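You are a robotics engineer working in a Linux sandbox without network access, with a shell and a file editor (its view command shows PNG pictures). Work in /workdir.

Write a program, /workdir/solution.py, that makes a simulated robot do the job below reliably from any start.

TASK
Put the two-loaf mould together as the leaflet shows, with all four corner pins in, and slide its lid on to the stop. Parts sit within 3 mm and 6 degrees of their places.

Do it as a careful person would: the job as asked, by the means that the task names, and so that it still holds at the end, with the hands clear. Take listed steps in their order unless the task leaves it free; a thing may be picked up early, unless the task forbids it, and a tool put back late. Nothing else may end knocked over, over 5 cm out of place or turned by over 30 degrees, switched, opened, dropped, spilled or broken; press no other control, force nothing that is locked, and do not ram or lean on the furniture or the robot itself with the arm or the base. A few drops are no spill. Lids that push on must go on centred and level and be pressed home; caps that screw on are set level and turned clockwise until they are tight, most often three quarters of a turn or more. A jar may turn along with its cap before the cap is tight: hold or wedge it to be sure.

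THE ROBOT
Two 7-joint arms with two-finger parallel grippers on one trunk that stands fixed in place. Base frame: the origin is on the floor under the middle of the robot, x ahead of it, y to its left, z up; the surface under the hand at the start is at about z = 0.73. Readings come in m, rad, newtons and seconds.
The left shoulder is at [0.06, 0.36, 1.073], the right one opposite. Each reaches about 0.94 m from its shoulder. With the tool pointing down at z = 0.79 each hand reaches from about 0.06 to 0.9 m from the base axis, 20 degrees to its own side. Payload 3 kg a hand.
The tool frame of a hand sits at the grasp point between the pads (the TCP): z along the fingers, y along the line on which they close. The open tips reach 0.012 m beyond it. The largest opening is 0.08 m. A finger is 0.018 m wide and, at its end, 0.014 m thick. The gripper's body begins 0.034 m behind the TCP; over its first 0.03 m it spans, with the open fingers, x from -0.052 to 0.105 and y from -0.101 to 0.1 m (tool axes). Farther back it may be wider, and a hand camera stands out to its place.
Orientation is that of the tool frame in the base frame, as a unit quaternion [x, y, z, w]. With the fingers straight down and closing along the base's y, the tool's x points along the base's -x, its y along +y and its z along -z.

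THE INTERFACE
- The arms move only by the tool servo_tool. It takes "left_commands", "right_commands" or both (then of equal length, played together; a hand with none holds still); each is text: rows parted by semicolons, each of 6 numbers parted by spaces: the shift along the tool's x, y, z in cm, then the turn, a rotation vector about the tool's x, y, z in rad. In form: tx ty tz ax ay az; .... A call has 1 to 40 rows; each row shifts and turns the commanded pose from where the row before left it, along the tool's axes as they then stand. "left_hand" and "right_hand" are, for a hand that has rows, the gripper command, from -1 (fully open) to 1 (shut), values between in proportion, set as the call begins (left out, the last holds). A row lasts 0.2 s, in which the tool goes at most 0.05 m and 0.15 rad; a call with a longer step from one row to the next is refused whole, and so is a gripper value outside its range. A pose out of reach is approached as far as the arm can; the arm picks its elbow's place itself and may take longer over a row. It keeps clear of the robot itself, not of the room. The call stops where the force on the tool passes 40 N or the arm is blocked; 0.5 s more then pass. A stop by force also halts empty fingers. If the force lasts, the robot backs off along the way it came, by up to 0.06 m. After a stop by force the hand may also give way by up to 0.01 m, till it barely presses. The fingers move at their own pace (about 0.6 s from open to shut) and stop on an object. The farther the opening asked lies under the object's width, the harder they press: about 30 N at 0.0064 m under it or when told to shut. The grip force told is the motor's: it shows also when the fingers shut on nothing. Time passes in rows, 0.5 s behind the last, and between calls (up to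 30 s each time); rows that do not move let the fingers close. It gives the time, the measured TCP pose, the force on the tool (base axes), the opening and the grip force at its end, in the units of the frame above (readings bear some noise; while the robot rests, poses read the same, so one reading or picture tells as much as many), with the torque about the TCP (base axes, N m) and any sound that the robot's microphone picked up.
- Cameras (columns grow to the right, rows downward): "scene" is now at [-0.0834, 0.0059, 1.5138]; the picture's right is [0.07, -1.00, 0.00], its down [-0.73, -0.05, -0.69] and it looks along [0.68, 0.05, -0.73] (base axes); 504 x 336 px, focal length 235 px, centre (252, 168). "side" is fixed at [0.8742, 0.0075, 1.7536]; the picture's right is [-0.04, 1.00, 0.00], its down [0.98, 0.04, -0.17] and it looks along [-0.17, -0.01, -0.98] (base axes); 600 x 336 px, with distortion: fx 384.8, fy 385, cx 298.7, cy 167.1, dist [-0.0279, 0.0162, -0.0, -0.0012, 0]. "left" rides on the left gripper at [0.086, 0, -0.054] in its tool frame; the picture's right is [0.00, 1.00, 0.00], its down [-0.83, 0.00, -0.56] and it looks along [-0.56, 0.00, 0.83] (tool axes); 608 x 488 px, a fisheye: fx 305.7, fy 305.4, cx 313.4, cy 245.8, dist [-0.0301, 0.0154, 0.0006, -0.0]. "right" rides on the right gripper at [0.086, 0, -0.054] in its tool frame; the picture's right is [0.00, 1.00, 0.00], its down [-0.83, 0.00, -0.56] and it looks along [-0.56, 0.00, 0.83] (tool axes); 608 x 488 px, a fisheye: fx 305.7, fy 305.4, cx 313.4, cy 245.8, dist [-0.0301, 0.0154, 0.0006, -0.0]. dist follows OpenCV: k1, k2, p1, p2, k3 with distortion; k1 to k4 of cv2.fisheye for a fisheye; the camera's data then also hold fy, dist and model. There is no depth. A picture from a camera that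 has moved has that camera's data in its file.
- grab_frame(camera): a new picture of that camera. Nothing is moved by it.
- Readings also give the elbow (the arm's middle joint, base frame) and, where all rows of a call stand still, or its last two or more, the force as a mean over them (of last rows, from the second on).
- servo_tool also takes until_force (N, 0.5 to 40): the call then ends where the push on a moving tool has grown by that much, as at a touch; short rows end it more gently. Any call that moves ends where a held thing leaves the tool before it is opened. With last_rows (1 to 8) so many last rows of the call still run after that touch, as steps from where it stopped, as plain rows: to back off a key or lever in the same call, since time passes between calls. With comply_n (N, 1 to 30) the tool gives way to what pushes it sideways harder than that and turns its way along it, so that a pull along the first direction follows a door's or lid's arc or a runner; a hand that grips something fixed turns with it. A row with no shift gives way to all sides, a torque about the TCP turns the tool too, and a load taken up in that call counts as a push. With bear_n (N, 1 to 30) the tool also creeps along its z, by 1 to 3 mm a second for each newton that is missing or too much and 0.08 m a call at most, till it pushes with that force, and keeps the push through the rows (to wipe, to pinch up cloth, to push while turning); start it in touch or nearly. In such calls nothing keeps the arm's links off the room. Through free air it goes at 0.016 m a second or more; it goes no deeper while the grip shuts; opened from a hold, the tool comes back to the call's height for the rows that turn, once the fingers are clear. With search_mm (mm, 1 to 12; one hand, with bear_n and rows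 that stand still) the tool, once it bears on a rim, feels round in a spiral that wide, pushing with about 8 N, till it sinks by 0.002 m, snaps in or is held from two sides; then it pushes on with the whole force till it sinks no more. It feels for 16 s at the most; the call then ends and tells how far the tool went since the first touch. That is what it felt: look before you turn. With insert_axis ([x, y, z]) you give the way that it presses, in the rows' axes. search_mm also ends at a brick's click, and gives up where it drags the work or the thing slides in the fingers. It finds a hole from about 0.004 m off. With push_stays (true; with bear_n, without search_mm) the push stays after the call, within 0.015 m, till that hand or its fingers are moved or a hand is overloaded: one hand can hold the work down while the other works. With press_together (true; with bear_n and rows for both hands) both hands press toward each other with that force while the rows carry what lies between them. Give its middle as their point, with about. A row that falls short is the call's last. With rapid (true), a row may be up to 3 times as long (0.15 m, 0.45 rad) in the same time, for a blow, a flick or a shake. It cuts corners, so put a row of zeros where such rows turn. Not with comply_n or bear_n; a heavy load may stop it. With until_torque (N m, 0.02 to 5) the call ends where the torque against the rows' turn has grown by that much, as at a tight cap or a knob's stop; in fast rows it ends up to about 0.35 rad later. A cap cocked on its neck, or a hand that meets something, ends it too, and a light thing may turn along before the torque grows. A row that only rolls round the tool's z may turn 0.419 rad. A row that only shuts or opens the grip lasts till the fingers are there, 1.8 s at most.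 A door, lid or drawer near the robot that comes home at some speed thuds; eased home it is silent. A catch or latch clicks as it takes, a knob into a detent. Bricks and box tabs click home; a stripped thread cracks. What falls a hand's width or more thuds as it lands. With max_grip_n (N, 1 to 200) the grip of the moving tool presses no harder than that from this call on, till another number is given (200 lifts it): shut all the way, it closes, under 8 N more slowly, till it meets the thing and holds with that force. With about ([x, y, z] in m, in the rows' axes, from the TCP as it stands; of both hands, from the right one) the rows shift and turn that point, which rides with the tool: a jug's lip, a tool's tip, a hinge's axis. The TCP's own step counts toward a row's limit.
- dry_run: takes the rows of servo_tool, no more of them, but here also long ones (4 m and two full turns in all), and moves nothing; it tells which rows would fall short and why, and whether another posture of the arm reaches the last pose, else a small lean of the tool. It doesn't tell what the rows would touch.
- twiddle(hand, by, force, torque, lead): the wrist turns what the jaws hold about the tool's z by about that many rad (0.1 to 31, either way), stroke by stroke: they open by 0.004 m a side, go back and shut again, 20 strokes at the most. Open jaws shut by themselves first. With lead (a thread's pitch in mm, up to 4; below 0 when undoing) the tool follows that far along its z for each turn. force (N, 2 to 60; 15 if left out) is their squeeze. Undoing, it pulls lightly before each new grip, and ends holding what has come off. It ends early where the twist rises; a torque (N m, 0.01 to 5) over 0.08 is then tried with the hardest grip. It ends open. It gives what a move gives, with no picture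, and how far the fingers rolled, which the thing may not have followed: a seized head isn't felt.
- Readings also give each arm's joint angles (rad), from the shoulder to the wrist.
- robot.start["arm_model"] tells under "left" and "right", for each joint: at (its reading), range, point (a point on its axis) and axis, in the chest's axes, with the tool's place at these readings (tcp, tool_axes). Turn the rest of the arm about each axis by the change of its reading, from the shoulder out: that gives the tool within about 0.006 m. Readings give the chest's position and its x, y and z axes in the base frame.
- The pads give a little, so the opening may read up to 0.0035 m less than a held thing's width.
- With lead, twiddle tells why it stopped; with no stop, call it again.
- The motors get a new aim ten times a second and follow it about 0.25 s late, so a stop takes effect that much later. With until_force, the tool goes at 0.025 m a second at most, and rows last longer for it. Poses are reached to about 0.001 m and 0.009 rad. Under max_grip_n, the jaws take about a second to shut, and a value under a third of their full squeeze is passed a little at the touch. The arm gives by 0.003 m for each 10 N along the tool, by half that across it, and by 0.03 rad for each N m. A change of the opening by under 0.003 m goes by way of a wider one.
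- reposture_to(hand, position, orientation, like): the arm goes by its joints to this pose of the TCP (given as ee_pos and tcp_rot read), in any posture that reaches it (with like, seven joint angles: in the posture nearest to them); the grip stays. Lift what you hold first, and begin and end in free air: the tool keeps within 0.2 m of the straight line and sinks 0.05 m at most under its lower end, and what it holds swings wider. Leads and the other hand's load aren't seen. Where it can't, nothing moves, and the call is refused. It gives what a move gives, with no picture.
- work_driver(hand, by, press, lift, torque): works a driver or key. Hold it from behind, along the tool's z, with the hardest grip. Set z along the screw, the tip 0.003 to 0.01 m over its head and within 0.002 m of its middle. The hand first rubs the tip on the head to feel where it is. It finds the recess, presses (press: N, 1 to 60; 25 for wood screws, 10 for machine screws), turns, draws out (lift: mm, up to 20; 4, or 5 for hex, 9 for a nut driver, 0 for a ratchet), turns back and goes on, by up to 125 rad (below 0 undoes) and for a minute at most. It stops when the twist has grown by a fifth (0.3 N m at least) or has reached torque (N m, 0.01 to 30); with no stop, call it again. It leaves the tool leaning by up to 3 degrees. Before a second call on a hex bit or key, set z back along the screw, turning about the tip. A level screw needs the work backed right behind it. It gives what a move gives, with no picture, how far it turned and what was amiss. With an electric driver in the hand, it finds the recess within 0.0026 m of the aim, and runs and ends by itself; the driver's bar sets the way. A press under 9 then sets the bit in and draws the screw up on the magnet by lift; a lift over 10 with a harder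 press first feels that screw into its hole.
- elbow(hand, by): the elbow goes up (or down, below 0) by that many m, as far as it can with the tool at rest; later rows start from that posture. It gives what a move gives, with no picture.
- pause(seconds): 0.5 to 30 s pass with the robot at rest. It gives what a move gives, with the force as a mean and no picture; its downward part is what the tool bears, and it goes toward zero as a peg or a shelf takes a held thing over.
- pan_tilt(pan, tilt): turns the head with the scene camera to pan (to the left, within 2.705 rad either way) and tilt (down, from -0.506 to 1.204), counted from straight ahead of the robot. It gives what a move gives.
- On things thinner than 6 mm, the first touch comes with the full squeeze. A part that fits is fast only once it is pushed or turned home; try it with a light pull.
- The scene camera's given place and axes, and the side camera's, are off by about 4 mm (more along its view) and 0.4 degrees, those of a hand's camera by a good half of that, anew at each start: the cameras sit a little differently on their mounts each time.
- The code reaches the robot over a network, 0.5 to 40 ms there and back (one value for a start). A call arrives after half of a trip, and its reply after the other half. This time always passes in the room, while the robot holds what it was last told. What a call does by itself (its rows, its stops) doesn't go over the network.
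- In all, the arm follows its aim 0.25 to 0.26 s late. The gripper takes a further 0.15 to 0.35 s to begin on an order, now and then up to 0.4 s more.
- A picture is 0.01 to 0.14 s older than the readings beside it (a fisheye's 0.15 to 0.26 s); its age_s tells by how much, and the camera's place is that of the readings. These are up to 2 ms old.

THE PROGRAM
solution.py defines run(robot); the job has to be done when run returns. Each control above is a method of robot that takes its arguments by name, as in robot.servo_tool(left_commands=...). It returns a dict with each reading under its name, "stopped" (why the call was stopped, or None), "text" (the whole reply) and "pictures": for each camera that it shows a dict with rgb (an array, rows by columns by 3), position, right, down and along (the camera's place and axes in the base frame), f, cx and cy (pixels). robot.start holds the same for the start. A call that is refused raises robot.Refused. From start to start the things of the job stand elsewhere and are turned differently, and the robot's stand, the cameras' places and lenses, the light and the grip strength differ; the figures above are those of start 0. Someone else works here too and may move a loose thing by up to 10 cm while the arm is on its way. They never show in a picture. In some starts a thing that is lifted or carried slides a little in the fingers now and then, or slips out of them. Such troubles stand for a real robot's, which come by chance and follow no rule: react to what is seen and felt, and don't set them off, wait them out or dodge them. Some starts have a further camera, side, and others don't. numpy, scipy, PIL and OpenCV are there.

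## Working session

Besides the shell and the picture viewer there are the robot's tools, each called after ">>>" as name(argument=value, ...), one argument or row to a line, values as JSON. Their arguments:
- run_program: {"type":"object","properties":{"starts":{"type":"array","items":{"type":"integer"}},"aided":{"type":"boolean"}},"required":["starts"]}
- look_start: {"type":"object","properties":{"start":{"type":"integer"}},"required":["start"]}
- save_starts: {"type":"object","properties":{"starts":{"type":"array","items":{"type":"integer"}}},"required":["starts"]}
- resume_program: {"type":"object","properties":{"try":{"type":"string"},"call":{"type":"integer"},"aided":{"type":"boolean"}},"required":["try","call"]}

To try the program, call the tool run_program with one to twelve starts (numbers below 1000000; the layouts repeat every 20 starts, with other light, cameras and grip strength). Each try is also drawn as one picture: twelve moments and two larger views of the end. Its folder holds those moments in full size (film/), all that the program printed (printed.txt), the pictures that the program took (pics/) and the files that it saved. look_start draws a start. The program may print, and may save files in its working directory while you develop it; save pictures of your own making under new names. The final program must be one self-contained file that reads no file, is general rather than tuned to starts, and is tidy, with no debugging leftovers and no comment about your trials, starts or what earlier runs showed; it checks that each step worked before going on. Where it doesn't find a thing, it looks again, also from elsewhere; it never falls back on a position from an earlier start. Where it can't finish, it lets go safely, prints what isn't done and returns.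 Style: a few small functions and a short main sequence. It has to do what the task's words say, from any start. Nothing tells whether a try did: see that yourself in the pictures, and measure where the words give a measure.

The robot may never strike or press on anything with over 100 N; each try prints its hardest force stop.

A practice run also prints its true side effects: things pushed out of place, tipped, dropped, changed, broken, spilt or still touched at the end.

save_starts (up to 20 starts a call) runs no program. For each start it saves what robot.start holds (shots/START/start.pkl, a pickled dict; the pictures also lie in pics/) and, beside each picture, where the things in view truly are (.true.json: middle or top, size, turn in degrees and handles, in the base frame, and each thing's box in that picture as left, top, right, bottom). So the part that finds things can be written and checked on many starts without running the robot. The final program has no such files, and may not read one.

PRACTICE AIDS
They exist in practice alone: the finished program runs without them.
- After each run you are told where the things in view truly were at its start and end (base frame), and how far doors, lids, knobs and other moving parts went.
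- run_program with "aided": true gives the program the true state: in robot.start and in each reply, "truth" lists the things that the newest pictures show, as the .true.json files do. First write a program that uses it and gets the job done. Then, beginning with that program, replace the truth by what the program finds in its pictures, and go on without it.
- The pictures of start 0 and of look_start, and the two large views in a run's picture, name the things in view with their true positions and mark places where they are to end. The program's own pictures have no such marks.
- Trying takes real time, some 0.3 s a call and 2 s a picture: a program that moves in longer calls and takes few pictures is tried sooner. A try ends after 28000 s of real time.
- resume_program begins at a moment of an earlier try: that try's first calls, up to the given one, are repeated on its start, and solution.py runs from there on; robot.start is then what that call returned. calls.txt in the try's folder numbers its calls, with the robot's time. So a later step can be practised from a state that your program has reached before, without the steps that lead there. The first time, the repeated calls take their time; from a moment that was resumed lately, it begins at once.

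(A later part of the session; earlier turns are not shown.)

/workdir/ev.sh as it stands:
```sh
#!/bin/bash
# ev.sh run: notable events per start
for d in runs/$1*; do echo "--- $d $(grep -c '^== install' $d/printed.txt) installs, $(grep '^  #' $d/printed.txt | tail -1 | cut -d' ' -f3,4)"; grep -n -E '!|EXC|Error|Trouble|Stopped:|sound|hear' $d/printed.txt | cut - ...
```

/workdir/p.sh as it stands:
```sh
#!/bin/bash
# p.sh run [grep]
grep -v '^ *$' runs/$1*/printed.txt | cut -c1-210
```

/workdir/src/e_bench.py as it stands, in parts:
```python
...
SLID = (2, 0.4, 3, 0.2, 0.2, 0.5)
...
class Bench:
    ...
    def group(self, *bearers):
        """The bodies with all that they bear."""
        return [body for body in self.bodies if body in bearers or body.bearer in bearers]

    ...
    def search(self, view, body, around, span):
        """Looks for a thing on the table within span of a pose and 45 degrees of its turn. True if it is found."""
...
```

>>> run_program(
  starts=[31,33,34,28,35,36,37,38,39,40,41,42],
  aided=true,
)

```text
start 31: the program ran to its end; ended at 491 s after 289 calls; force stops 0; side effects: none; picture: runs/019_start31/film.png
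truly, at the start (base frame, m): black mould base middle [0.84, -0.095, 0.738], turned -74.0 degrees; black sliding lid middle [0.643, -0.118, 0.747], turned -81.0 degrees; long mould side middle [0.747, 0.222, 0.776], turned 1.0 degrees; short mould end middle [0.654, 0.15, 0.775], turned 1.0 degrees; long mould side middle [0.746, 0.266, 0.776], turned 1.0 degrees; short mould end middle [0.842, 0.154, 0.775], turned 1.0 degrees; copper divider middle [0.748, 0.16, 0.769], turned 1.0 degrees; brass corner pin middle [0.627, -0.331, 0.771], turned -89.0 degrees; brass corner pin middle [0.672, -0.33, 0.771], turned -89.0 degrees; brass corner pin middle [0.717, -0.33, 0.771], turned -89.0 degrees; brass corner pin middle [0.762, -0.329, 0.771], turned -89.0 degrees; pin holder middle [0.695, -0.33, 0.752], turned 1.0 degrees; slotted holder middle [0.747, 0.205, 0.745], turned 1.0 degrees; red press bar middle [0.75, 0.338, 0.76], turned 0.0 degrees; grey clamp plate middle [0.75, 0.406, 0.76], turned 0.0 degrees; white nozzle middle [0.657, 0.48, 0.75], turned -90.0 degrees
truly, at the end (base frame, m): black mould base middle [0.632, -0.053, 0.738], turned -90.0 degrees; black sliding lid middle [0.631, -0.053, 0.825], turned -90.0 degrees; long mould side middle [0.671, -0.053, 0.776], turned 90.0 degrees; short mould end middle [0.632, 0.06, 0.775], turned 180.0 degrees; long mould side middle [0.593, -0.053, 0.776], turned -90.0 degrees; short mould end middle [0.632, -0.166, 0.775], turned 0.0 degrees; copper divider middle [0.632, -0.053, 0.78], turned 0.0 degrees; brass corner pin middle [0.666, 0.064, 0.77], turned 0.0 degrees; brass corner pin middle [0.599, 0.064, 0.77], turned 0.0 degrees; brass corner pin middle [0.666, -0.17, 0.77], turned 0.0 degrees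; brass corner pin middle [0.598, -0.17, 0.77], turned 0.0 degrees; white nozzle middle [0.657, 0.48, 0.75], turned -90.0 degrees; white nozzle middle [0.657, 0.535, 0.75], turned -90.0 degrees; pin holder middle [0.695, -0.33, 0.752], turned 1.0 degrees; grey clamp plate middle [0.75, 0.406, 0.76], turned 0.0 degrees; red press bar middle [0.75, 0.338, 0.76], turned 0.0 degrees

start 33: the program ran to its end; ended at 571 s after 336 calls; force stops 0; side effects: none; picture: runs/019_start33/film.png
truly, at the start (base frame, m): black mould base middle [0.808, -0.075, 0.738], turned -93.0 degrees; black sliding lid middle [0.643, -0.03, 0.747], turned -83.0 degrees; long mould side middle [0.797, 0.216, 0.776], turned 1.0 degrees; short mould end middle [0.704, 0.145, 0.775], turned 1.0 degrees; long mould side middle [0.797, 0.26, 0.776], turned 1.0 degrees; short mould end middle [0.892, 0.148, 0.775], turned 1.0 degrees; copper divider middle [0.798, 0.154, 0.769], turned 1.0 degrees; brass corner pin middle [0.627, -0.292, 0.771], turned -90.0 degrees; brass corner pin middle [0.672, -0.291, 0.771], turned -90.0 degrees; brass corner pin middle [0.717, -0.291, 0.771], turned -90.0 degrees; brass corner pin middle [0.762, -0.291, 0.771], turned -90.0 degrees; pin holder middle [0.695, -0.291, 0.752], turned 0.0 degrees; red press bar middle [0.75, 0.338, 0.76], turned 0.0 degrees; slotted holder middle [0.798, 0.199, 0.745], turned 1.0 degrees; grey clamp plate middle [0.75, 0.406, 0.76], turned 0.0 degrees; white nozzle middle [0.657, 0.48, 0.75], turned -90.0 degrees
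truly, at the end (base frame, m): black mould base middle [0.635, -0.042, 0.738], turned -88.0 degrees; black sliding lid middle [0.634, -0.042, 0.825], turned -88.0 degrees; long mould side middle [0.674, -0.04, 0.776], turned 92.0 degrees; short mould end middle [0.63, 0.071, 0.775], turned -177.0 degrees; long mould side middle [0.596, -0.044, 0.776], turned -88.0 degrees; short mould end middle [0.639, -0.156, 0.775], turned 2.0 degrees; copper divider middle [0.635, -0.042, 0.78], turned 2.0 degrees; brass corner pin middle [0.664, 0.077, 0.77], turned 1.0 degrees; brass corner pin middle [0.597, 0.073, 0.77], turned 4.0 degrees; brass corner pin middle [0.673, -0.158, 0.77], turned 3.0 degrees; brass corner pin middle [0.606, -0.16, 0.77], turned 3.0 degrees; white nozzle middle [0.657, 0.48, 0.75], turned -90.0 degrees; white nozzle middle [0.657, 0.535, 0.75], turned -90.0 degrees; pin holder middle [0.695, -0.291, 0.752], turned 0.0 degrees; grey clamp plate middle [0.75, 0.406, 0.76], turned 0.0 degrees; red press bar middle [0.75, 0.338, 0.76], turned 0.0 degrees

start 34: the program ran to its end; ended at 514 s after 296 calls; force stops 0; side effects: none; picture: runs/019_start34/film.png
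truly, at the start (base frame, m): black mould base middle [0.82, -0.08, 0.738], turned -103.0 degrees; black sliding lid middle [0.63, -0.02, 0.747], turned -87.0 degrees; long mould side middle [0.734, 0.226, 0.776], turned -1.0 degrees; short mould end middle [0.639, 0.157, 0.775], turned -1.0 degrees; long mould side middle [0.735, 0.27, 0.776], turned -1.0 degrees; short mould end middle [0.827, 0.155, 0.775], turned -1.0 degrees; copper divider middle [0.733, 0.164, 0.769], turned -1.0 degrees; brass corner pin middle [0.614, -0.292, 0.771], turned -92.0 degrees; brass corner pin middle [0.659, -0.294, 0.771], turned -92.0 degrees; brass corner pin middle [0.704, -0.295, 0.771], turned -92.0 degrees; brass corner pin middle [0.749, -0.297, 0.771], turned -92.0 degrees; pin holder middle [0.681, -0.294, 0.752], turned -2.0 degrees; slotted holder middle [0.734, 0.209, 0.745], turned -1.0 degrees; red press bar middle [0.75, 0.338, 0.76], turned 0.0 degrees; grey clamp plate middle [0.75, 0.406, 0.76], turned 0.0 degrees; ribbed drying board middle [0.75, 0.44, 0.742], turned -90.0 degrees
truly, at the end (base frame, m): black mould base middle [0.63, -0.028, 0.738], turned -90.0 degrees; black sliding lid middle [0.629, -0.028, 0.825], turned -90.0 degrees; long mould side middle [0.669, -0.027, 0.776], turned 90.0 degrees; short mould end middle [0.629, 0.086, 0.775], turned -180.0 degrees; long mould side middle [0.591, -0.028, 0.776], turned -90.0 degrees; short mould end middle [0.63, -0.141, 0.775], turned 1.0 degrees; copper divider middle [0.63, -0.028, 0.78], turned 1.0 degrees; brass corner pin middle [0.663, 0.089, 0.77], turned 1.0 degrees; brass corner pin middle [0.596, 0.089, 0.77], turned 0.0 degrees; brass corner pin middle [0.664, -0.144, 0.77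], turned 1.0 degrees; brass corner pin middle [0.596, -0.146, 0.77], turned 1.0 degrees; white nozzle middle [0.657, 0.48, 0.75], turned -90.0 degrees; white nozzle middle [0.657, 0.535, 0.75], turned -90.0 degrees; pin holder middle [0.681, -0.294, 0.752], turned -2.0 degrees; grey clamp plate middle [0.75, 0.406, 0.76], turned 0.0 degrees; red press bar middle [0.75, 0.338, 0.76], turned 0.0 degrees

start 28: the program ran to its end; ended at 483 s after 277 calls; force stops 0; side effects: none; picture: runs/019_start28/film.png
truly, at the start (base frame, m): black mould base middle [0.846, -0.087, 0.738], turned -83.0 degrees; black sliding lid middle [0.692, -0.009, 0.747], turned -92.0 degrees; long mould side middle [0.714, 0.228, 0.776], turned 3.0 degrees; short mould end middle [0.624, 0.153, 0.775], turned 3.0 degrees; long mould side middle [0.712, 0.272, 0.776], turned 3.0 degrees; short mould end middle [0.812, 0.162, 0.775], turned 3.0 degrees; copper divider middle [0.717, 0.166, 0.769], turned 3.0 degrees; brass corner pin middle [0.601, -0.29, 0.771], turned -69.0 degrees; brass corner pin middle [0.643, -0.273, 0.771], turned -69.0 degrees; brass corner pin middle [0.685, -0.257, 0.771], turned -69.0 degrees; brass corner pin middle [0.727, -0.241, 0.771], turned -69.0 degrees; pin holder middle [0.664, -0.265, 0.752], turned 21.0 degrees; red press bar middle [0.75, 0.338, 0.76], turned 0.0 degrees; slotted holder middle [0.715, 0.211, 0.745], turned 3.0 degrees; grey clamp plate middle [0.75, 0.406, 0.76], turned 0.0 degrees; white nozzle middle [0.657, 0.48, 0.75], turned -90.0 degrees
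truly, at the end (base frame, m): black mould base middle [0.632, -0.043, 0.738], turned -90.0 degrees; black sliding lid middle [0.633, -0.042, 0.825], turned -90.0 degrees; long mould side middle [0.671, -0.042, 0.776], turned 90.0 degrees; short mould end middle [0.631, 0.071, 0.775], turned -180.0 degrees; long mould side middle [0.592, -0.043, 0.776], turned -90.0 degrees; short mould end middle [0.632, -0.156, 0.775], turned 0.0 degrees; copper divider middle [0.632, -0.043, 0.78], turned 0.0 degrees; brass corner pin middle [0.665, 0.075, 0.77], turned 0.0 degrees; brass corner pin middle [0.598, 0.075, 0.77], turned 1.0 degrees; brass corner pin middle [0.665, -0.16, 0.77], turned 0.0 degrees; brass corner pin middle [0.598, -0.16, 0.77], turned 1.0 degrees; white nozzle middle [0.657, 0.48, 0.75], turned -90.0 degrees; pin holder middle [0.649, -0.271, 0.752], turned 29.0 degrees; white nozzle middle [0.657, 0.535, 0.75], turned -90.0 degrees; grey clamp plate middle [0.75, 0.406, 0.76], turned 0.0 degrees; red press bar middle [0.75, 0.338, 0.76], turned 0.0 degrees

start 35: the program ran to its end; ended at 500 s after 292 calls; force stops 0; side effects: none; picture: runs/019_start35/film.png
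truly, at the start (base frame, m): black mould base middle [0.809, -0.084, 0.738], turned -84.0 degrees; black sliding lid middle [0.641, -0.051, 0.747], turned -83.0 degrees; long mould side middle [0.788, 0.203, 0.776], turned -7.0 degrees; short mould end middle [0.686, 0.145, 0.775], turned -7.0 degrees; long mould side middle [0.793, 0.247, 0.776], turned -7.0 degrees; short mould end middle [0.872, 0.122, 0.775], turned -7.0 degrees; copper divider middle [0.78, 0.141, 0.769], turned -7.0 degrees; brass corner pin middle [0.679, -0.328, 0.771], turned -74.0 degrees; brass corner pin middle [0.722, -0.316, 0.771], turned -74.0 degrees; brass corner pin middle [0.766, -0.304, 0.771], turned -74.0 degrees; brass corner pin middle [0.809, -0.292, 0.771], turned -74.0 degrees; pin holder middle [0.744, -0.31, 0.752], turned 16.0 degrees; red press bar middle [0.75, 0.338, 0.76], turned 0.0 degrees; slotted holder middle [0.785, 0.186, 0.745], turned -7.0 degrees; grey clamp plate middle [0.75, 0.406, 0.76], turned 0.0 degrees; white nozzle middle [0.657, 0.48, 0.75], turned -90.0 degrees
truly, at the end (base frame, m): black mould base middle [0.63, -0.069, 0.738], turned -90.0 degrees; black sliding lid middle [0.629, -0.07, 0.825], turned -90.0 degrees; long mould side middle [0.669, -0.068, 0.776], turned 90.0 degrees; short mould end middle [0.631, 0.045, 0.775], turned 180.0 degrees; long mould side middle [0.591, -0.068, 0.776], turned -90.0 degrees; short mould end middle [0.63, -0.182, 0.775], turned 0.0 degrees; copper divider middle [0.631, -0.069, 0.78], turned 0.0 degrees; brass corner pin middle [0.665, 0.049, 0.77], turned 1.0 degrees; brass corner pin middle [0.597, 0.049, 0.77], turned 0.0 degrees; brass corner pin middle [0.664, -0.186, 0.77], turned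 0.0 degrees; brass corner pin middle [0.596, -0.185, 0.77], turned 1.0 degrees; white nozzle middle [0.657, 0.48, 0.75], turned -90.0 degrees; white nozzle middle [0.657, 0.535, 0.75], turned -90.0 degrees; grey clamp plate middle [0.75, 0.406, 0.76], turned 0.0 degrees; red press bar middle [0.75, 0.338, 0.76], turned 0.0 degrees; pin holder middle [0.744, -0.31, 0.752], turned 16.0 degrees

start 36: the program ran to its end; ended at 264 s after 151 calls; force stops 0; side effects: none; picture: runs/019_start36/film.png
truly, at the start (base frame, m): black mould base middle [0.81, -0.072, 0.738], turned -95.0 degrees; black sliding lid middle [0.657, -0.099, 0.747], turned -89.0 degrees; long mould side middle [0.782, 0.205, 0.776], turned -5.0 degrees; short mould end middle [0.683, 0.143, 0.775], turned -5.0 degrees; long mould side middle [0.786, 0.249, 0.776], turned -5.0 degrees; short mould end middle [0.87, 0.127, 0.775], turned -5.0 degrees; copper divider middle [0.777, 0.143, 0.769], turned -5.0 degrees; brass corner pin middle [0.756, -0.264, 0.771], turned -92.0 degrees; brass corner pin middle [0.801, -0.266, 0.771], turned -92.0 degrees; brass corner pin middle [0.846, -0.267, 0.771], turned -92.0 degrees; brass corner pin middle [0.891, -0.268, 0.771], turned -92.0 degrees; red press bar middle [0.75, 0.338, 0.76], turned 0.0 degrees; grey clamp plate middle [0.75, 0.406, 0.76], turned 0.0 degrees; slotted holder middle [0.781, 0.188, 0.745], turned -5.0 degrees; white nozzle middle [0.657, 0.48, 0.75], turned -90.0 degrees; ribbed drying board middle [0.75, 0.44, 0.742], turned -90.0 degrees
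truly, at the end (base frame, m): black mould base middle [0.631, -0.055, 0.738], turned -90.0 degrees; black sliding lid middle [0.761, -0.056, 0.747], turned -90.0 degrees; long mould side middle [0.671, -0.056, 0.776], turned 90.0 degrees; short mould end middle [0.631, 0.058, 0.775], turned 180.0 degrees; long mould side middle [0.592, -0.056, 0.776], turned -90.0 degrees; short mould end middle [0.632, -0.169, 0.775], turned 0.0 degrees; copper divider middle [0.777, 0.143, 0.769], turned -5.0 degrees; brass corner pin middle [0.736, -0.167, 0.749], turned -14.0 degrees; brass corner pin middle [0.801, -0.266, 0.771], turned -92.0 degrees; brass corner pin middle [0.846, -0.267, 0.771], turned -92.0 degrees; brass corner pin middle [0.891, -0.268, 0.771], turned -92.0 degrees; white nozzle middle [0.657, 0.48, 0.75], turned -90.0 degrees; white nozzle middle [0.657, 0.535, 0.75], turned -90.0 degrees; grey clamp plate middle [0.75, 0.406, 0.76], turned 0.0 degrees; red press bar middle [0.75, 0.338, 0.76], turned 0.0 degrees; ribbed drying board middle [0.75, 0.44, 0.742], turned -90.0 degrees

start 37: the program ran to its end; ended at 539 s after 313 calls; force stops 0; side effects: none; picture: runs/019_start37/film.png
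truly, at the start (base frame, m): black mould base middle [0.83, -0.082, 0.738], turned -89.0 degrees; black sliding lid middle [0.633, -0.04, 0.747], turned -94.0 degrees; long mould side middle [0.753, 0.22, 0.776], turned -7.0 degrees; short mould end middle [0.651, 0.162, 0.775], turned -7.0 degrees; long mould side middle [0.759, 0.264, 0.776], turned -7.0 degrees; short mould end middle [0.838, 0.139, 0.775], turned -7.0 degrees; copper divider middle [0.746, 0.158, 0.769], turned -7.0 degrees; brass corner pin middle [0.673, -0.327, 0.771], turned -92.0 degrees; brass corner pin middle [0.717, -0.329, 0.771], turned -92.0 degrees; brass corner pin middle [0.762, -0.33, 0.771], turned -92.0 degrees; brass corner pin middle [0.807, -0.332, 0.771], turned -92.0 degrees; slotted holder middle [0.751, 0.203, 0.745], turned -7.0 degrees; red press bar middle [0.75, 0.338, 0.76], turned 0.0 degrees; grey clamp plate middle [0.75, 0.406, 0.76], turned 0.0 degrees; white nozzle middle [0.657, 0.48, 0.75], turned -90.0 degrees; ribbed drying board middle [0.75, 0.44, 0.742], turned -90.0 degrees
truly, at the end (base frame, m): black mould base middle [0.631, -0.045, 0.738], turned -90.0 degrees; black sliding lid middle [0.63, -0.045, 0.825], turned -90.0 degrees; long mould side middle [0.67, -0.045, 0.776], turned 90.0 degrees; short mould end middle [0.631, 0.069, 0.775], turned 180.0 degrees; long mould side middle [0.592, -0.045, 0.776], turned -90.0 degrees; short mould end middle [0.631, -0.158, 0.775], turned 0.0 degrees; copper divider middle [0.631, -0.045, 0.78], turned 0.0 degrees; brass corner pin middle [0.665, 0.072, 0.77], turned 1.0 degrees; brass corner pin middle [0.598, 0.072, 0.77], turned -1.0 degrees; brass corner pin middle [0.665, -0.162, 0.77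], turned -4.0 degrees; brass corner pin middle [0.597, -0.162, 0.77], turned -41.0 degrees; white nozzle middle [0.657, 0.48, 0.75], turned -90.0 degrees; white nozzle middle [0.657, 0.535, 0.75], turned -90.0 degrees; grey clamp plate middle [0.75, 0.406, 0.76], turned 0.0 degrees; red press bar middle [0.75, 0.338, 0.76], turned 0.0 degrees; pin holder middle [0.74, -0.33, 0.752], turned -2.0 degrees

start 38: the program ran to its end; ended at 510 s after 295 calls; force stops 0; side effects: none; picture: runs/019_start38/film.png
truly, at the start (base frame, m): black mould base middle [0.837, -0.052, 0.738], turned -90.0 degrees; black sliding lid middle [0.656, -0.032, 0.747], turned -107.0 degrees; long mould side middle [0.737, 0.215, 0.776], turned -4.0 degrees; short mould end middle [0.638, 0.152, 0.775], turned -4.0 degrees; long mould side middle [0.74, 0.259, 0.776], turned -4.0 degrees; short mould end middle [0.826, 0.139, 0.775], turned -4.0 degrees; copper divider middle [0.733, 0.154, 0.769], turned -4.0 degrees; brass corner pin middle [0.672, -0.292, 0.771], turned -82.0 degrees; brass corner pin middle [0.716, -0.286, 0.771], turned -82.0 degrees; brass corner pin middle [0.761, -0.28, 0.771], turned -82.0 degrees; brass corner pin middle [0.805, -0.274, 0.771], turned -82.0 degrees; red press bar middle [0.75, 0.338, 0.76], turned 0.0 degrees; grey clamp plate middle [0.75, 0.406, 0.76], turned 0.0 degrees; white nozzle middle [0.657, 0.48, 0.75], turned -90.0 degrees; slotted holder middle [0.736, 0.198, 0.745], turned -4.0 degrees; ribbed drying board middle [0.75, 0.44, 0.742], turned -90.0 degrees
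truly, at the end (base frame, m): black mould base middle [0.633, -0.044, 0.738], turned -90.0 degrees; black sliding lid middle [0.634, -0.043, 0.825], turned -90.0 degrees; long mould side middle [0.672, -0.044, 0.776], turned 90.0 degrees; short mould end middle [0.633, 0.069, 0.775], turned -180.0 degrees; long mould side middle [0.594, -0.044, 0.776], turned -90.0 degrees; short mould end middle [0.633, -0.157, 0.775], turned 0.0 degrees; copper divider middle [0.633, -0.044, 0.78], turned 0.0 degrees; brass corner pin middle [0.667, 0.074, 0.77], turned 1.0 degrees; brass corner pin middle [0.599, 0.073, 0.77], turned -1.0 degrees; brass corner pin middle [0.667, -0.161, 0.77], turned -1.0 degrees; brass corner pin middle [0.599, -0.161, 0.77], turned -1.0 degrees; white nozzle middle [0.657, 0.48, 0.75], turned -90.0 degrees; white nozzle middle [0.657, 0.535, 0.75], turned -90.0 degrees; grey clamp plate middle [0.75, 0.406, 0.76], turned 0.0 degrees; red press bar middle [0.75, 0.338, 0.76], turned 0.0 degrees; ribbed drying board middle [0.75, 0.44, 0.742], turned -90.0 degrees

start 39: the program ran to its end; ended at 497 s after 296 calls; force stops 1, the hardest at 40 N; side effects: none; picture: runs/019_start39/film.png
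truly, at the start (base frame, m): black mould base middle [0.833, -0.086, 0.738], turned -71.0 degrees; black sliding lid middle [0.655, -0.095, 0.747], turned -84.0 degrees; long mould side middle [0.721, 0.216, 0.776], turned -4.0 degrees; short mould end middle [0.622, 0.152, 0.775], turned -4.0 degrees; long mould side middle [0.724, 0.26, 0.776], turned -4.0 degrees; short mould end middle [0.81, 0.139, 0.775], turned -4.0 degrees; copper divider middle [0.717, 0.154, 0.769], turned -4.0 degrees; brass corner pin middle [0.663, -0.322, 0.771], turned -92.0 degrees; brass corner pin middle [0.708, -0.323, 0.771], turned -92.0 degrees; brass corner pin middle [0.753, -0.325, 0.771], turned -92.0 degrees; brass corner pin middle [0.798, -0.327, 0.771], turned -92.0 degrees; slotted holder middle [0.72, 0.199, 0.745], turned -4.0 degrees; pin holder middle [0.73, -0.324, 0.752], turned -2.0 degrees; red press bar middle [0.75, 0.338, 0.76], turned 0.0 degrees; grey clamp plate middle [0.75, 0.406, 0.76], turned 0.0 degrees; white nozzle middle [0.657, 0.48, 0.75], turned -90.0 degrees
truly, at the end (base frame, m): black mould base middle [0.631, -0.047, 0.738], turned -90.0 degrees; black sliding lid middle [0.629, -0.046, 0.825], turned -90.0 degrees; long mould side middle [0.67, -0.046, 0.776], turned 90.0 degrees; short mould end middle [0.631, 0.067, 0.775], turned -180.0 degrees; long mould side middle [0.592, -0.046, 0.776], turned -90.0 degrees; short mould end middle [0.631, -0.16, 0.775], turned 0.0 degrees; copper divider middle [0.63, -0.047, 0.78], turned 0.0 degrees; brass corner pin middle [0.664, 0.071, 0.77], turned 1.0 degrees; brass corner pin middle [0.597, 0.071, 0.77], turned 0.0 degrees; brass corner pin middle [0.664, -0.163, 0.77], turned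 -1.0 degrees; brass corner pin middle [0.596, -0.164, 0.77], turned -1.0 degrees; white nozzle middle [0.657, 0.48, 0.75], turned -90.0 degrees; white nozzle middle [0.657, 0.535, 0.75], turned -90.0 degrees; grey clamp plate middle [0.75, 0.406, 0.76], turned 0.0 degrees; pin holder middle [0.73, -0.324, 0.752], turned -2.0 degrees; red press bar middle [0.75, 0.338, 0.76], turned 0.0 degrees

start 40: the program ran to its end; ended at 461 s after 268 calls; force stops 0; side effects: none; picture: runs/019_start40/film.png
truly, at the start (base frame, m): black mould base middle [0.834, -0.066, 0.738], turned -82.0 degrees; black sliding lid middle [0.628, -0.111, 0.747], turned -88.0 degrees; long mould side middle [0.738, 0.199, 0.776], turned -6.0 degrees; short mould end middle [0.637, 0.14, 0.775], turned -6.0 degrees; long mould side middle [0.743, 0.243, 0.776], turned -6.0 degrees; short mould end middle [0.824, 0.119, 0.775], turned -6.0 degrees; copper divider middle [0.731, 0.138, 0.769], turned -6.0 degrees; brass corner pin middle [0.703, -0.278, 0.771], turned -89.0 degrees; brass corner pin middle [0.748, -0.277, 0.771], turned -89.0 degrees; brass corner pin middle [0.793, -0.276, 0.771], turned -89.0 degrees; brass corner pin middle [0.838, -0.275, 0.771], turned -89.0 degrees; pin holder middle [0.771, -0.277, 0.752], turned 1.0 degrees; slotted holder middle [0.736, 0.182, 0.745], turned -6.0 degrees; red press bar middle [0.75, 0.338, 0.76], turned 0.0 degrees; grey clamp plate middle [0.75, 0.406, 0.76], turned 0.0 degrees; white nozzle middle [0.657, 0.48, 0.75], turned -90.0 degrees
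truly, at the end (base frame, m): black mould base middle [0.632, -0.062, 0.738], turned -90.0 degrees; black sliding lid middle [0.631, -0.061, 0.825], turned -90.0 degrees; long mould side middle [0.67, -0.061, 0.776], turned 90.0 degrees; short mould end middle [0.631, 0.052, 0.775], turned -180.0 degrees; long mould side middle [0.592, -0.062, 0.776], turned -90.0 degrees; short mould end middle [0.633, -0.175, 0.775], turned 0.0 degrees; copper divider middle [0.632, -0.062, 0.78], turned 0.0 degrees; brass corner pin middle [0.665, 0.056, 0.77], turned 1.0 degrees; brass corner pin middle [0.597, 0.055, 0.77], turned 0.0 degrees; brass corner pin middle [0.667, -0.179, 0.77], turned 1.0 degrees; brass corner pin middle [0.599, -0.179, 0.77], turned -1.0 degrees; white nozzle middle [0.657, 0.48, 0.75], turned -90.0 degrees; white nozzle middle [0.657, 0.535, 0.75], turned -90.0 degrees; grey clamp plate middle [0.75, 0.406, 0.76], turned 0.0 degrees; red press bar middle [0.75, 0.338, 0.76], turned 0.0 degrees; ribbed drying board middle [0.75, 0.44, 0.742], turned -90.0 degrees

start 41: the program ran to its end; ended at 492 s after 286 calls; force stops 0; side effects: none; picture: runs/019_start41/film.png
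truly, at the start (base frame, m): black mould base middle [0.842, -0.077, 0.738], turned -89.0 degrees; black sliding lid middle [0.662, -0.105, 0.747], turned -100.0 degrees; long mould side middle [0.75, 0.218, 0.776], turned -8.0 degrees; short mould end middle [0.647, 0.162, 0.775], turned -8.0 degrees; long mould side middle [0.756, 0.262, 0.776], turned -8.0 degrees; short mould end middle [0.833, 0.136, 0.775], turned -8.0 degrees; copper divider middle [0.741, 0.157, 0.769], turned -8.0 degrees; brass corner pin middle [0.679, -0.285, 0.771], turned -107.0 degrees; brass corner pin middle [0.722, -0.298, 0.771], turned -107.0 degrees; brass corner pin middle [0.765, -0.311, 0.771], turned -107.0 degrees; brass corner pin middle [0.808, -0.324, 0.771], turned -107.0 degrees; pin holder middle [0.744, -0.304, 0.752], turned -17.0 degrees; slotted holder middle [0.747, 0.201, 0.745], turned -8.0 degrees; red press bar middle [0.75, 0.338, 0.76], turned 0.0 degrees; grey clamp plate middle [0.75, 0.406, 0.76], turned 0.0 degrees
truly, at the end (base frame, m): black mould base middle [0.631, -0.054, 0.738], turned -90.0 degrees; black sliding lid middle [0.632, -0.053, 0.825], turned -90.0 degrees; long mould side middle [0.67, -0.053, 0.776], turned 90.0 degrees; short mould end middle [0.631, 0.06, 0.775], turned -180.0 degrees; long mould side middle [0.592, -0.053, 0.776], turned -90.0 degrees; short mould end middle [0.631, -0.167, 0.775], turned 0.0 degrees; copper divider middle [0.631, -0.054, 0.78], turned 0.0 degrees; brass corner pin middle [0.665, 0.064, 0.77], turned 1.0 degrees; brass corner pin middle [0.597, 0.063, 0.77], turned 0.0 degrees; brass corner pin middle [0.665, -0.171, 0.77], turned 0.0 degrees; brass corner pin middle [0.597, -0.171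, 0.77], turned 0.0 degrees; white nozzle middle [0.657, 0.48, 0.75], turned -90.0 degrees; white nozzle middle [0.657, 0.535, 0.75], turned -90.0 degrees; grey clamp plate middle [0.75, 0.406, 0.76], turned 0.0 degrees; red press bar middle [0.75, 0.338, 0.76], turned 0.0 degrees; ribbed drying board middle [0.75, 0.44, 0.742], turned -90.0 degrees

start 42: the program ran to its end; ended at 477 s after 278 calls; force stops 0; side effects: none; picture: runs/019_start42/film.png
truly, at the start (base frame, m): black mould base middle [0.816, -0.109, 0.738], turned -95.0 degrees; black sliding lid middle [0.659, -0.098, 0.747], turned -82.0 degrees; long mould side middle [0.737, 0.211, 0.776], turned -13.0 degrees; short mould end middle [0.629, 0.163, 0.775], turned -13.0 degrees; long mould side middle [0.747, 0.254, 0.776], turned -13.0 degrees; short mould end middle [0.813, 0.121, 0.775], turned -13.0 degrees; copper divider middle [0.723, 0.15, 0.769], turned -13.0 degrees; brass corner pin middle [0.717, -0.327, 0.771], turned -82.0 degrees; brass corner pin middle [0.762, -0.321, 0.771], turned -82.0 degrees; brass corner pin middle [0.806, -0.315, 0.771], turned -82.0 degrees; brass corner pin middle [0.851, -0.309, 0.771], turned -82.0 degrees; red press bar middle [0.75, 0.338, 0.76], turned 0.0 degrees; slotted holder middle [0.733, 0.194, 0.745], turned -13.0 degrees; grey clamp plate middle [0.75, 0.406, 0.76], turned 0.0 degrees; white nozzle middle [0.657, 0.48, 0.75], turned -90.0 degrees; ribbed drying board middle [0.75, 0.44, 0.742], turned -90.0 degrees
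truly, at the end (base frame, m): black mould base middle [0.634, -0.071, 0.738], turned -90.0 degrees; black sliding lid middle [0.636, -0.071, 0.825], turned -90.0 degrees; long mould side middle [0.673, -0.071, 0.776], turned 90.0 degrees; short mould end middle [0.635, 0.043, 0.775], turned 180.0 degrees; long mould side middle [0.595, -0.07, 0.776], turned -90.0 degrees; short mould end middle [0.633, -0.184, 0.775], turned -1.0 degrees; copper divider middle [0.634, -0.071, 0.78], turned 0.0 degrees; brass corner pin middle [0.669, 0.047, 0.77], turned 0.0 degrees; brass corner pin middle [0.601, 0.046, 0.77], turned -1.0 degrees; brass corner pin middle [0.667, -0.189, 0.77], turned 0.0 degrees; brass corner pin middle [0.599, -0.187, 0.77], turned -1.0 degrees; white nozzle middle [0.657, 0.48, 0.75], turned -90.0 degrees; white nozzle middle [0.657, 0.535, 0.75], turned -90.0 degrees; grey clamp plate middle [0.75, 0.406, 0.76], turned 0.0 degrees; red press bar middle [0.75, 0.338, 0.76], turned 0.0 degrees; ribbed drying board middle [0.75, 0.44, 0.742], turned -90.0 degrees
```

```bash
cd /workdir; ./ev.sh 019 8 | cut -c1-150; ./p.sh 019_start36 | grep -v refine | awk '/== install pin 1/{f=1} f' | cut -c1-185 | head -24
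```

```text
--- runs/019_start28 10 installs, #277 t483/877
142:  !SLID far side [ 0.3  -0.15 -3.92  0.01 -0.03  0.16]
--- runs/019_start31 10 installs, #289 t491/899
54:  !TROUBLE the base could not be drawn within reach
--- runs/019_start33 10 installs, #336 t571/1091
246:  !SLID right end [-0.89  0.09 -3.06 -0.02  0.   -0.27]
253:  !TROUBLE the right end caught on its way down
271:  !SLID right end [  1.24  -0.23 -16.68  -0.04  -0.01   0.13]
303:   sight right end !PROUD
304:  !TROUBLE the right end does not sit in its place
375:  !TROUBLE the pin 2 did not come along
565:  !TROUBLE the right hand was stopped on its way
--- runs/019_start34 10 installs, #296 t514/942
135:  !SLID far side [ 0.19  0.01 -3.55  0.01 -0.   -0.07]
208:  !TROUBLE the left hand was stopped on its way
483:  !TROUBLE the right hand was stopped on its way
--- runs/019_start35 10 installs, #292 t500/924
--- runs/019_start36 5 installs, #151 t264/458
242:  #135 t238/420 r [700.7 -63.5 908.5 54.9 0.2 0.2] e[35.3 -125.4 -1.5|-35.2 0.2 0.2] F[-0.2 1.2 -0.5] T[-0.06 -0.05 -0.03] w0.3 g33 stopped in row
243:  !TROUBLE the right hand was stopped on its way
259:   sight pin 1 !NO
270:   sight pin 1 !NO
285:  !TROUBLE the pin 1 is lost
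286:Stopped: the pin 1 is lost. Not in place: pin 1, pin 2, pin 3, pin 4, divider, lid
--- runs/019_start37 10 installs, #313 t539/1112
89:  !SLID near side [-0.24  0.21 -4.13 -0.01  0.01 -0.01]
327:  !TROUBLE the pin 3 did not come along
383:  !TROUBLE the right hand was stopped on its way
461:  !SLID divider [ -0.1    0.05 -25.07   0.05  -0.    -0.1 ]
--- runs/019_start38 10 installs, #295 t510/960
--- runs/019_start39 10 installs, #296 t497/936
59:  !TROUBLE the base could not be drawn within reach
--- runs/019_start40 10 installs, #268 t461/905
131:  !SLID far side [ 0.34  0.11 -2.95 -0.   -0.01 -0.28]
--- runs/019_start41 10 installs, #286 t492/893
--- runs/019_start42 10 installs, #278 t477/938
182:  !SLID left end [ -0.14   0.   -20.01  -0.11  -0.01   0.11]
== install pin 1
  #126 t220/397 l [470.9 399.4 993.1 0.0 0.2 0.0] e[0.9 -0.6 3.1|0.0 0.2 0.0] F[0.3 -0.6 -0.5] T[0.04 0.00 0.04] w19.9 g0 
  #127 t224/401 r [756.9 -265.7 909.9 -1.6 0.2 -0.1] e[0.6 -0.7 -0.1|-0.1 0.2 -0.1] F[0.0 -0.6 0.3] T[0.00 -0.01 0.00] w32.3 g0 
  #128 t228/404 r [757.2 -264.5 851.4 -1.5 0.2 -0.2] e[0.9 0.5 -0.6|0.0 0.2 -0.2] F[0.2 -0.9 -0.1] T[0.00 -0.02 -0.02] w32.3 g0 
  shot 18 right #130
      TRUE white nozzle [657. 535. 750.] yaw -90.0 tilt 90
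  #131 t231/409 r [757.4 -264.6 821.4 -1.5 0.1 -0.1] e[0.7 0.1 -0.6|-0.0 0.1 -0.1] F[0.7 -0.5 0.2] T[0.00 0.01 -0.01] w32.3 g0 
  #132 t233/411 r [758.1 -264.6 791.4 -1.5 0.2 -0.1] e[1.4 0.1 -0.6|-0.0 0.2 -0.1] F[0.6 0.0 -0.4] T[-0.01 -0.01 -0.02] w32.3 g0 
  #133 t234/414 r [758.0 -264.7 791.3 -1.6 -0.2 -0.1] e[1.3 0.0 -0.7|-0.1 -0.2 -0.1] F[0.6 0.5 -0.3] T[0.01 -0.01 0.00] w15.3 g42 
  #134 t236/417 r [756.9 -264.3 835.9 -1.6 -0.1 -0.2] e[0.2 0.4 -1.1|-0.1 -0.1 -0.2] F[-0.1 0.7 -1.5] T[0.02 0.02 0.01] w15.3 g42 
  #135 t238/420 r [700.7 -63.5 908.5 54.9 0.2 0.2] e[35.3 -125.4 -1.5|-35.2 0.2 0.2] F[-0.2 1.2 -0.5] T[-0.06 -0.05 -0.03] w0.3 g33 stopped in row 11 (right hand): the held thing left t
  !TROUBLE the right hand was stopped on its way
== recover pin 1
  #136 t240/421 r [702.1 -65.7 909.1 54.4 0.3 0.2] e[1.4 -2.2 0.6|-0.5 0.2 -0.1] F[-0.3 1.0 -0.4] T[0.02 -0.03 -0.01] w32.1 g0 
  #137 t241/423 r [702.3 -64.7 948.9 54.4 0.2 0.1] e[1.6 -1.2 0.4|-0.5 0.1 -0.1] F[-1.4 -0.4 0.1] T[0.00 0.02 -0.01] w32.1 g0 
  #138 t243/425 r [756.8 -265.9 911.1 -1.8 0.2 -0.0] e[0.1 -1.2 1.1|-0.4 0.2 -0.0] F[0.1 -0.6 0.4] T[-0.04 -0.01 0.00] w32.1 g0 
  #139 t246/428 r [756.3 -264.1 852.7 -1.1 -0.3 -0.2] e[-0.4 0.6 0.7|0.3 -0.3 -0.2] F[0.0 -0.1 0.5] T[-0.01 -0.03 0.03] w32.1 g0 
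  shot 19 right #141
      TRUE brass corner pin [ 736. -167.  749.] yaw -14.0 tilt 90
   sight pin 1 !NO
  #142 t250/434 r [685.5 -264.4 978.7 0.5 -0.3 -0.1] e[-1.3 0.3 -1.3|0.5 -0.3 -0.1] F[0.6 -0.7 -0.2] T[0.00 -0.03 0.00] w32.1 g0 
  shot 20 right #144
   sight pin 1 !NO
  #145 t253/440 r [617.6 -194.2 980.2 -0.1 0.1 -0.1] e[0.8 0.5 0.2|-0.1 0.1 -0.1] F[0.1 0.2 -1.5] T[0.01 0.04 0.01] w32.1 g0 
```

View /workdir/runs/019_start36/film.png

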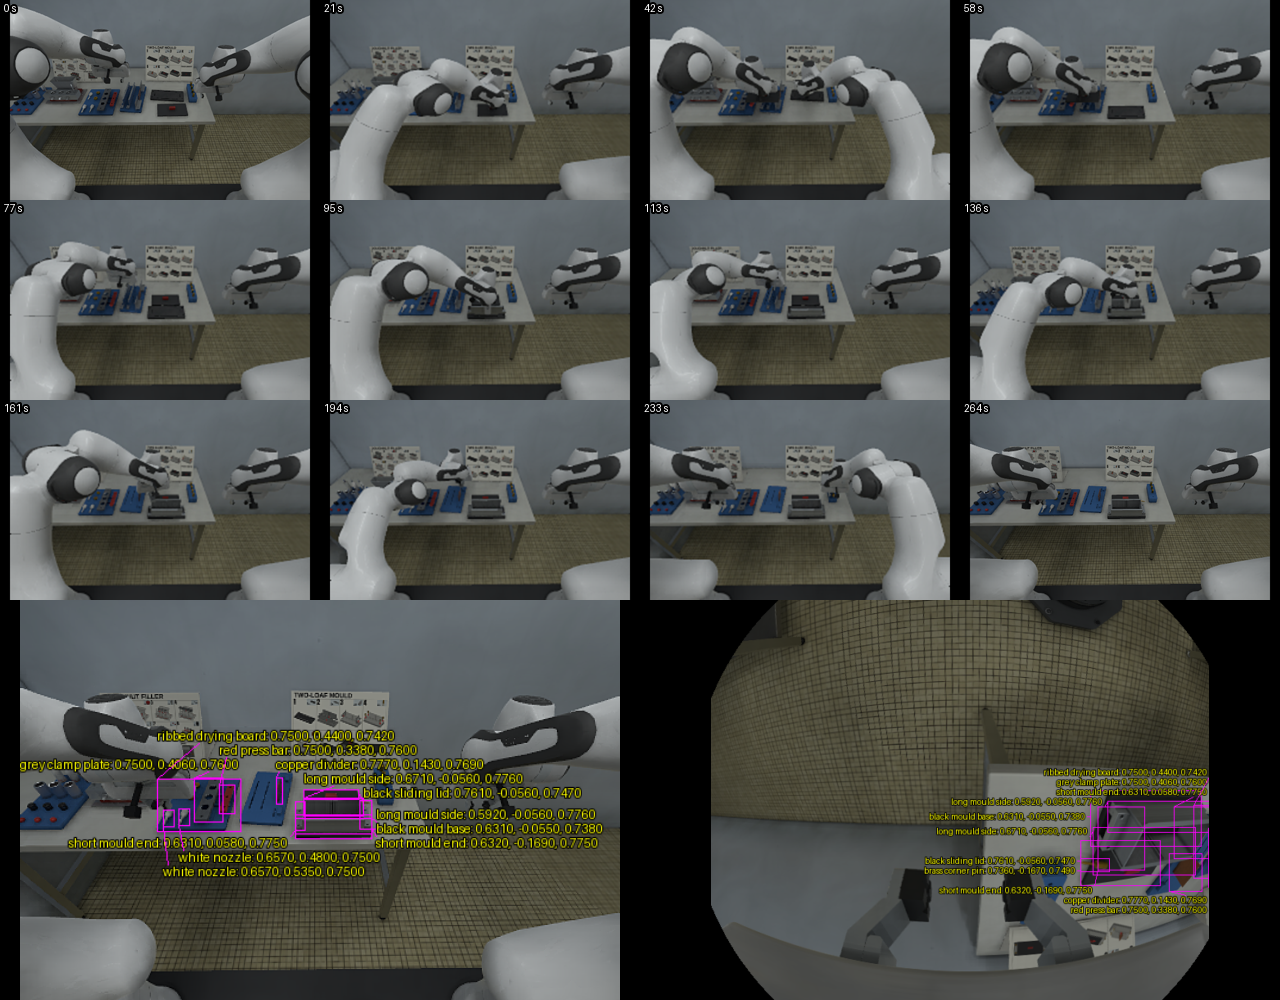

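```bash
cd /workdir; python3 - <<'E'
import glob,re
n=0;m=0
for d in sorted(glob.glob('runs/01[46789]*')):
    L=open(d+'/printed.txt').read().split('\n');part='lid0';ev=[];n+=1
    for k,l in enumerate(L):
        if l.startswith('== install'): part=l[11:]
        if '!SLID' in l:
            z=float(l.split('[')[1].split()[2])
            if z<-2.8: ev.append(f'{part}:slid{-z:.0f}')
        if 'held thing left' in l:
            r=re.search(r'row (\d+)',l).group(1);z=l.split('[')[1].split()[2]
            ev.append(f'{part}:OUT(row{r},z{float(z):.0f})')
    m+=bool(ev)
    if ev: print(d[5:],' '.join(ev))
print(n,m)
E
./p.sh 019_start31 | grep -v refine | sed -n '24,31p' | cut -c1-200;  ./p.sh 019_start39 | grep -v refine | sed -n '28,36p' | cut -c1-200
```

```text
016_start2 lid0:OUT(row5,z802) pin 3:slid16 lid:OUT(row8,z911)
017_start18 pin 4:slid16
017_start2 left end:OUT(row3,z876)
017_start26 right end:slid3
017_start29 left end:slid27
018_start27 right end:slid28 lid:OUT(row7,z910)
018_start32 right end:slid3
018_start34 lid0:OUT(row7,z911) divider:OUT(row7,z910)
019_start28 far side:slid4
019_start33 right end:slid3 right end:slid17 pin 2:OUT(row5,z838) lid:OUT(row8,z911)
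019_start34 far side:slid4 right end:OUT(row6,z908) lid:OUT(row7,z912)
019_start36 pin 1:OUT(row11,z908)
019_start37 near side:slid4 pin 4:OUT(row8,z910) divider:slid25
019_start40 far side:slid3
019_start42 left end:slid20
48 15
  #23 t44/72 r [812.4 -103.0 769.6 16.1 -14.9 0.3] e[0.5 0.3 -0.4|-0.2 0.1 0.3] F[0.6 0.1 0.6] T[-0.03 -0.02 -0.02] w59.9 g0 
  #24 t46/75 r [813.9 -103.2 760.2 16.1 -14.9 0.3] e[2.0 0.1 6.2|-0.2 0.1 0.3] F[-0.3 -1.5 0.3] T[-0.04 0.04 -0.02] w59.9 g0 stopped in row 5 (right hand): touch
  #25 t48/79 r [799.3 -106.4 758.8 16.2 -15.2 0.2] e[-0.1 0.6 4.6|-0.1 -0.2 0.2] F[3.5 0.3 6.5] T[0.16 -0.02 -0.02] w59.6 g0 
  #26 t52/89 r [588.6 -30.3 753.6 0.3 -15.2 -0.3] e[-0.4 -0.3 -0.6|0.3 -0.2 -0.3] F[0.8 -0.2 0.3] T[0.06 0.00 -0.02] w60.0 g0 
  #27 t54/92 r [588.3 -31.0 819.6 0.3 -15.2 -0.3] e[-0.7 -1.0 -0.6|0.3 -0.2 -0.3] F[-0.5 -0.5 -0.2] T[0.00 0.01 0.00] w60.0 g0 
  shot 4 right #29
      TRUE black mould base [739. -83. 738.] yaw -102.0 tilt 0
  !TROUBLE the base could not be drawn within reach
  #27 t49/76 r [805.1 -96.6 770.3 19.4 -15.0 -0.2] e[-0.3 -0.6 0.3|0.1 -0.0 -0.2] F[0.3 -0.9 -0.3] T[0.01 0.01 0.01] w59.9 g0 
  #28 t49/78 r [805.2 -96.8 770.2 19.4 -15.1 0.3] e[-0.2 -0.8 0.2|0.0 -0.1 0.3] F[-0.4 0.2 -0.6] T[-0.02 0.03 0.01] w59.9 g0 
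  #29 t51/79 r [805.2 -97.0 760.3 19.4 -15.1 0.3] e[-0.2 -1.0 6.3|0.0 -0.1 0.3] F[-0.9 -0.1 1.8] T[-0.06 -0.01 -0.01] w59.9 g0 stopped in row 5 (right hand): the force on the tool passed its limit at 
  #30 t52/83 r [795.3 -99.6 759.2 19.4 -15.7 -0.2] e[2.2 0.7 4.9|0.1 -0.7 -0.2] F[1.6 1.2 7.9] T[-0.20 -0.09 0.08] w59.9 g0 
  #31 t57/92 r [588.6 -41.0 754.7 -0.5 -15.3 0.3] e[-0.4 0.9 0.4|-0.5 -0.3 0.3] F[0.9 -0.1 -0.1] T[0.02 0.02 0.02] w59.9 g0 
  #32 t58/94 r [589.3 -42.6 820.6 0.1 -15.2 0.2] e[0.3 -0.7 0.3|0.1 -0.2 0.2] F[0.1 0.0 -0.6] T[0.03 0.03 -0.01] w59.9 g0 
  shot 4 right #34
      TRUE black mould base [729. -78. 738.] yaw -99.0 tilt 0
  !TROUBLE the base could not be drawn within reach
```

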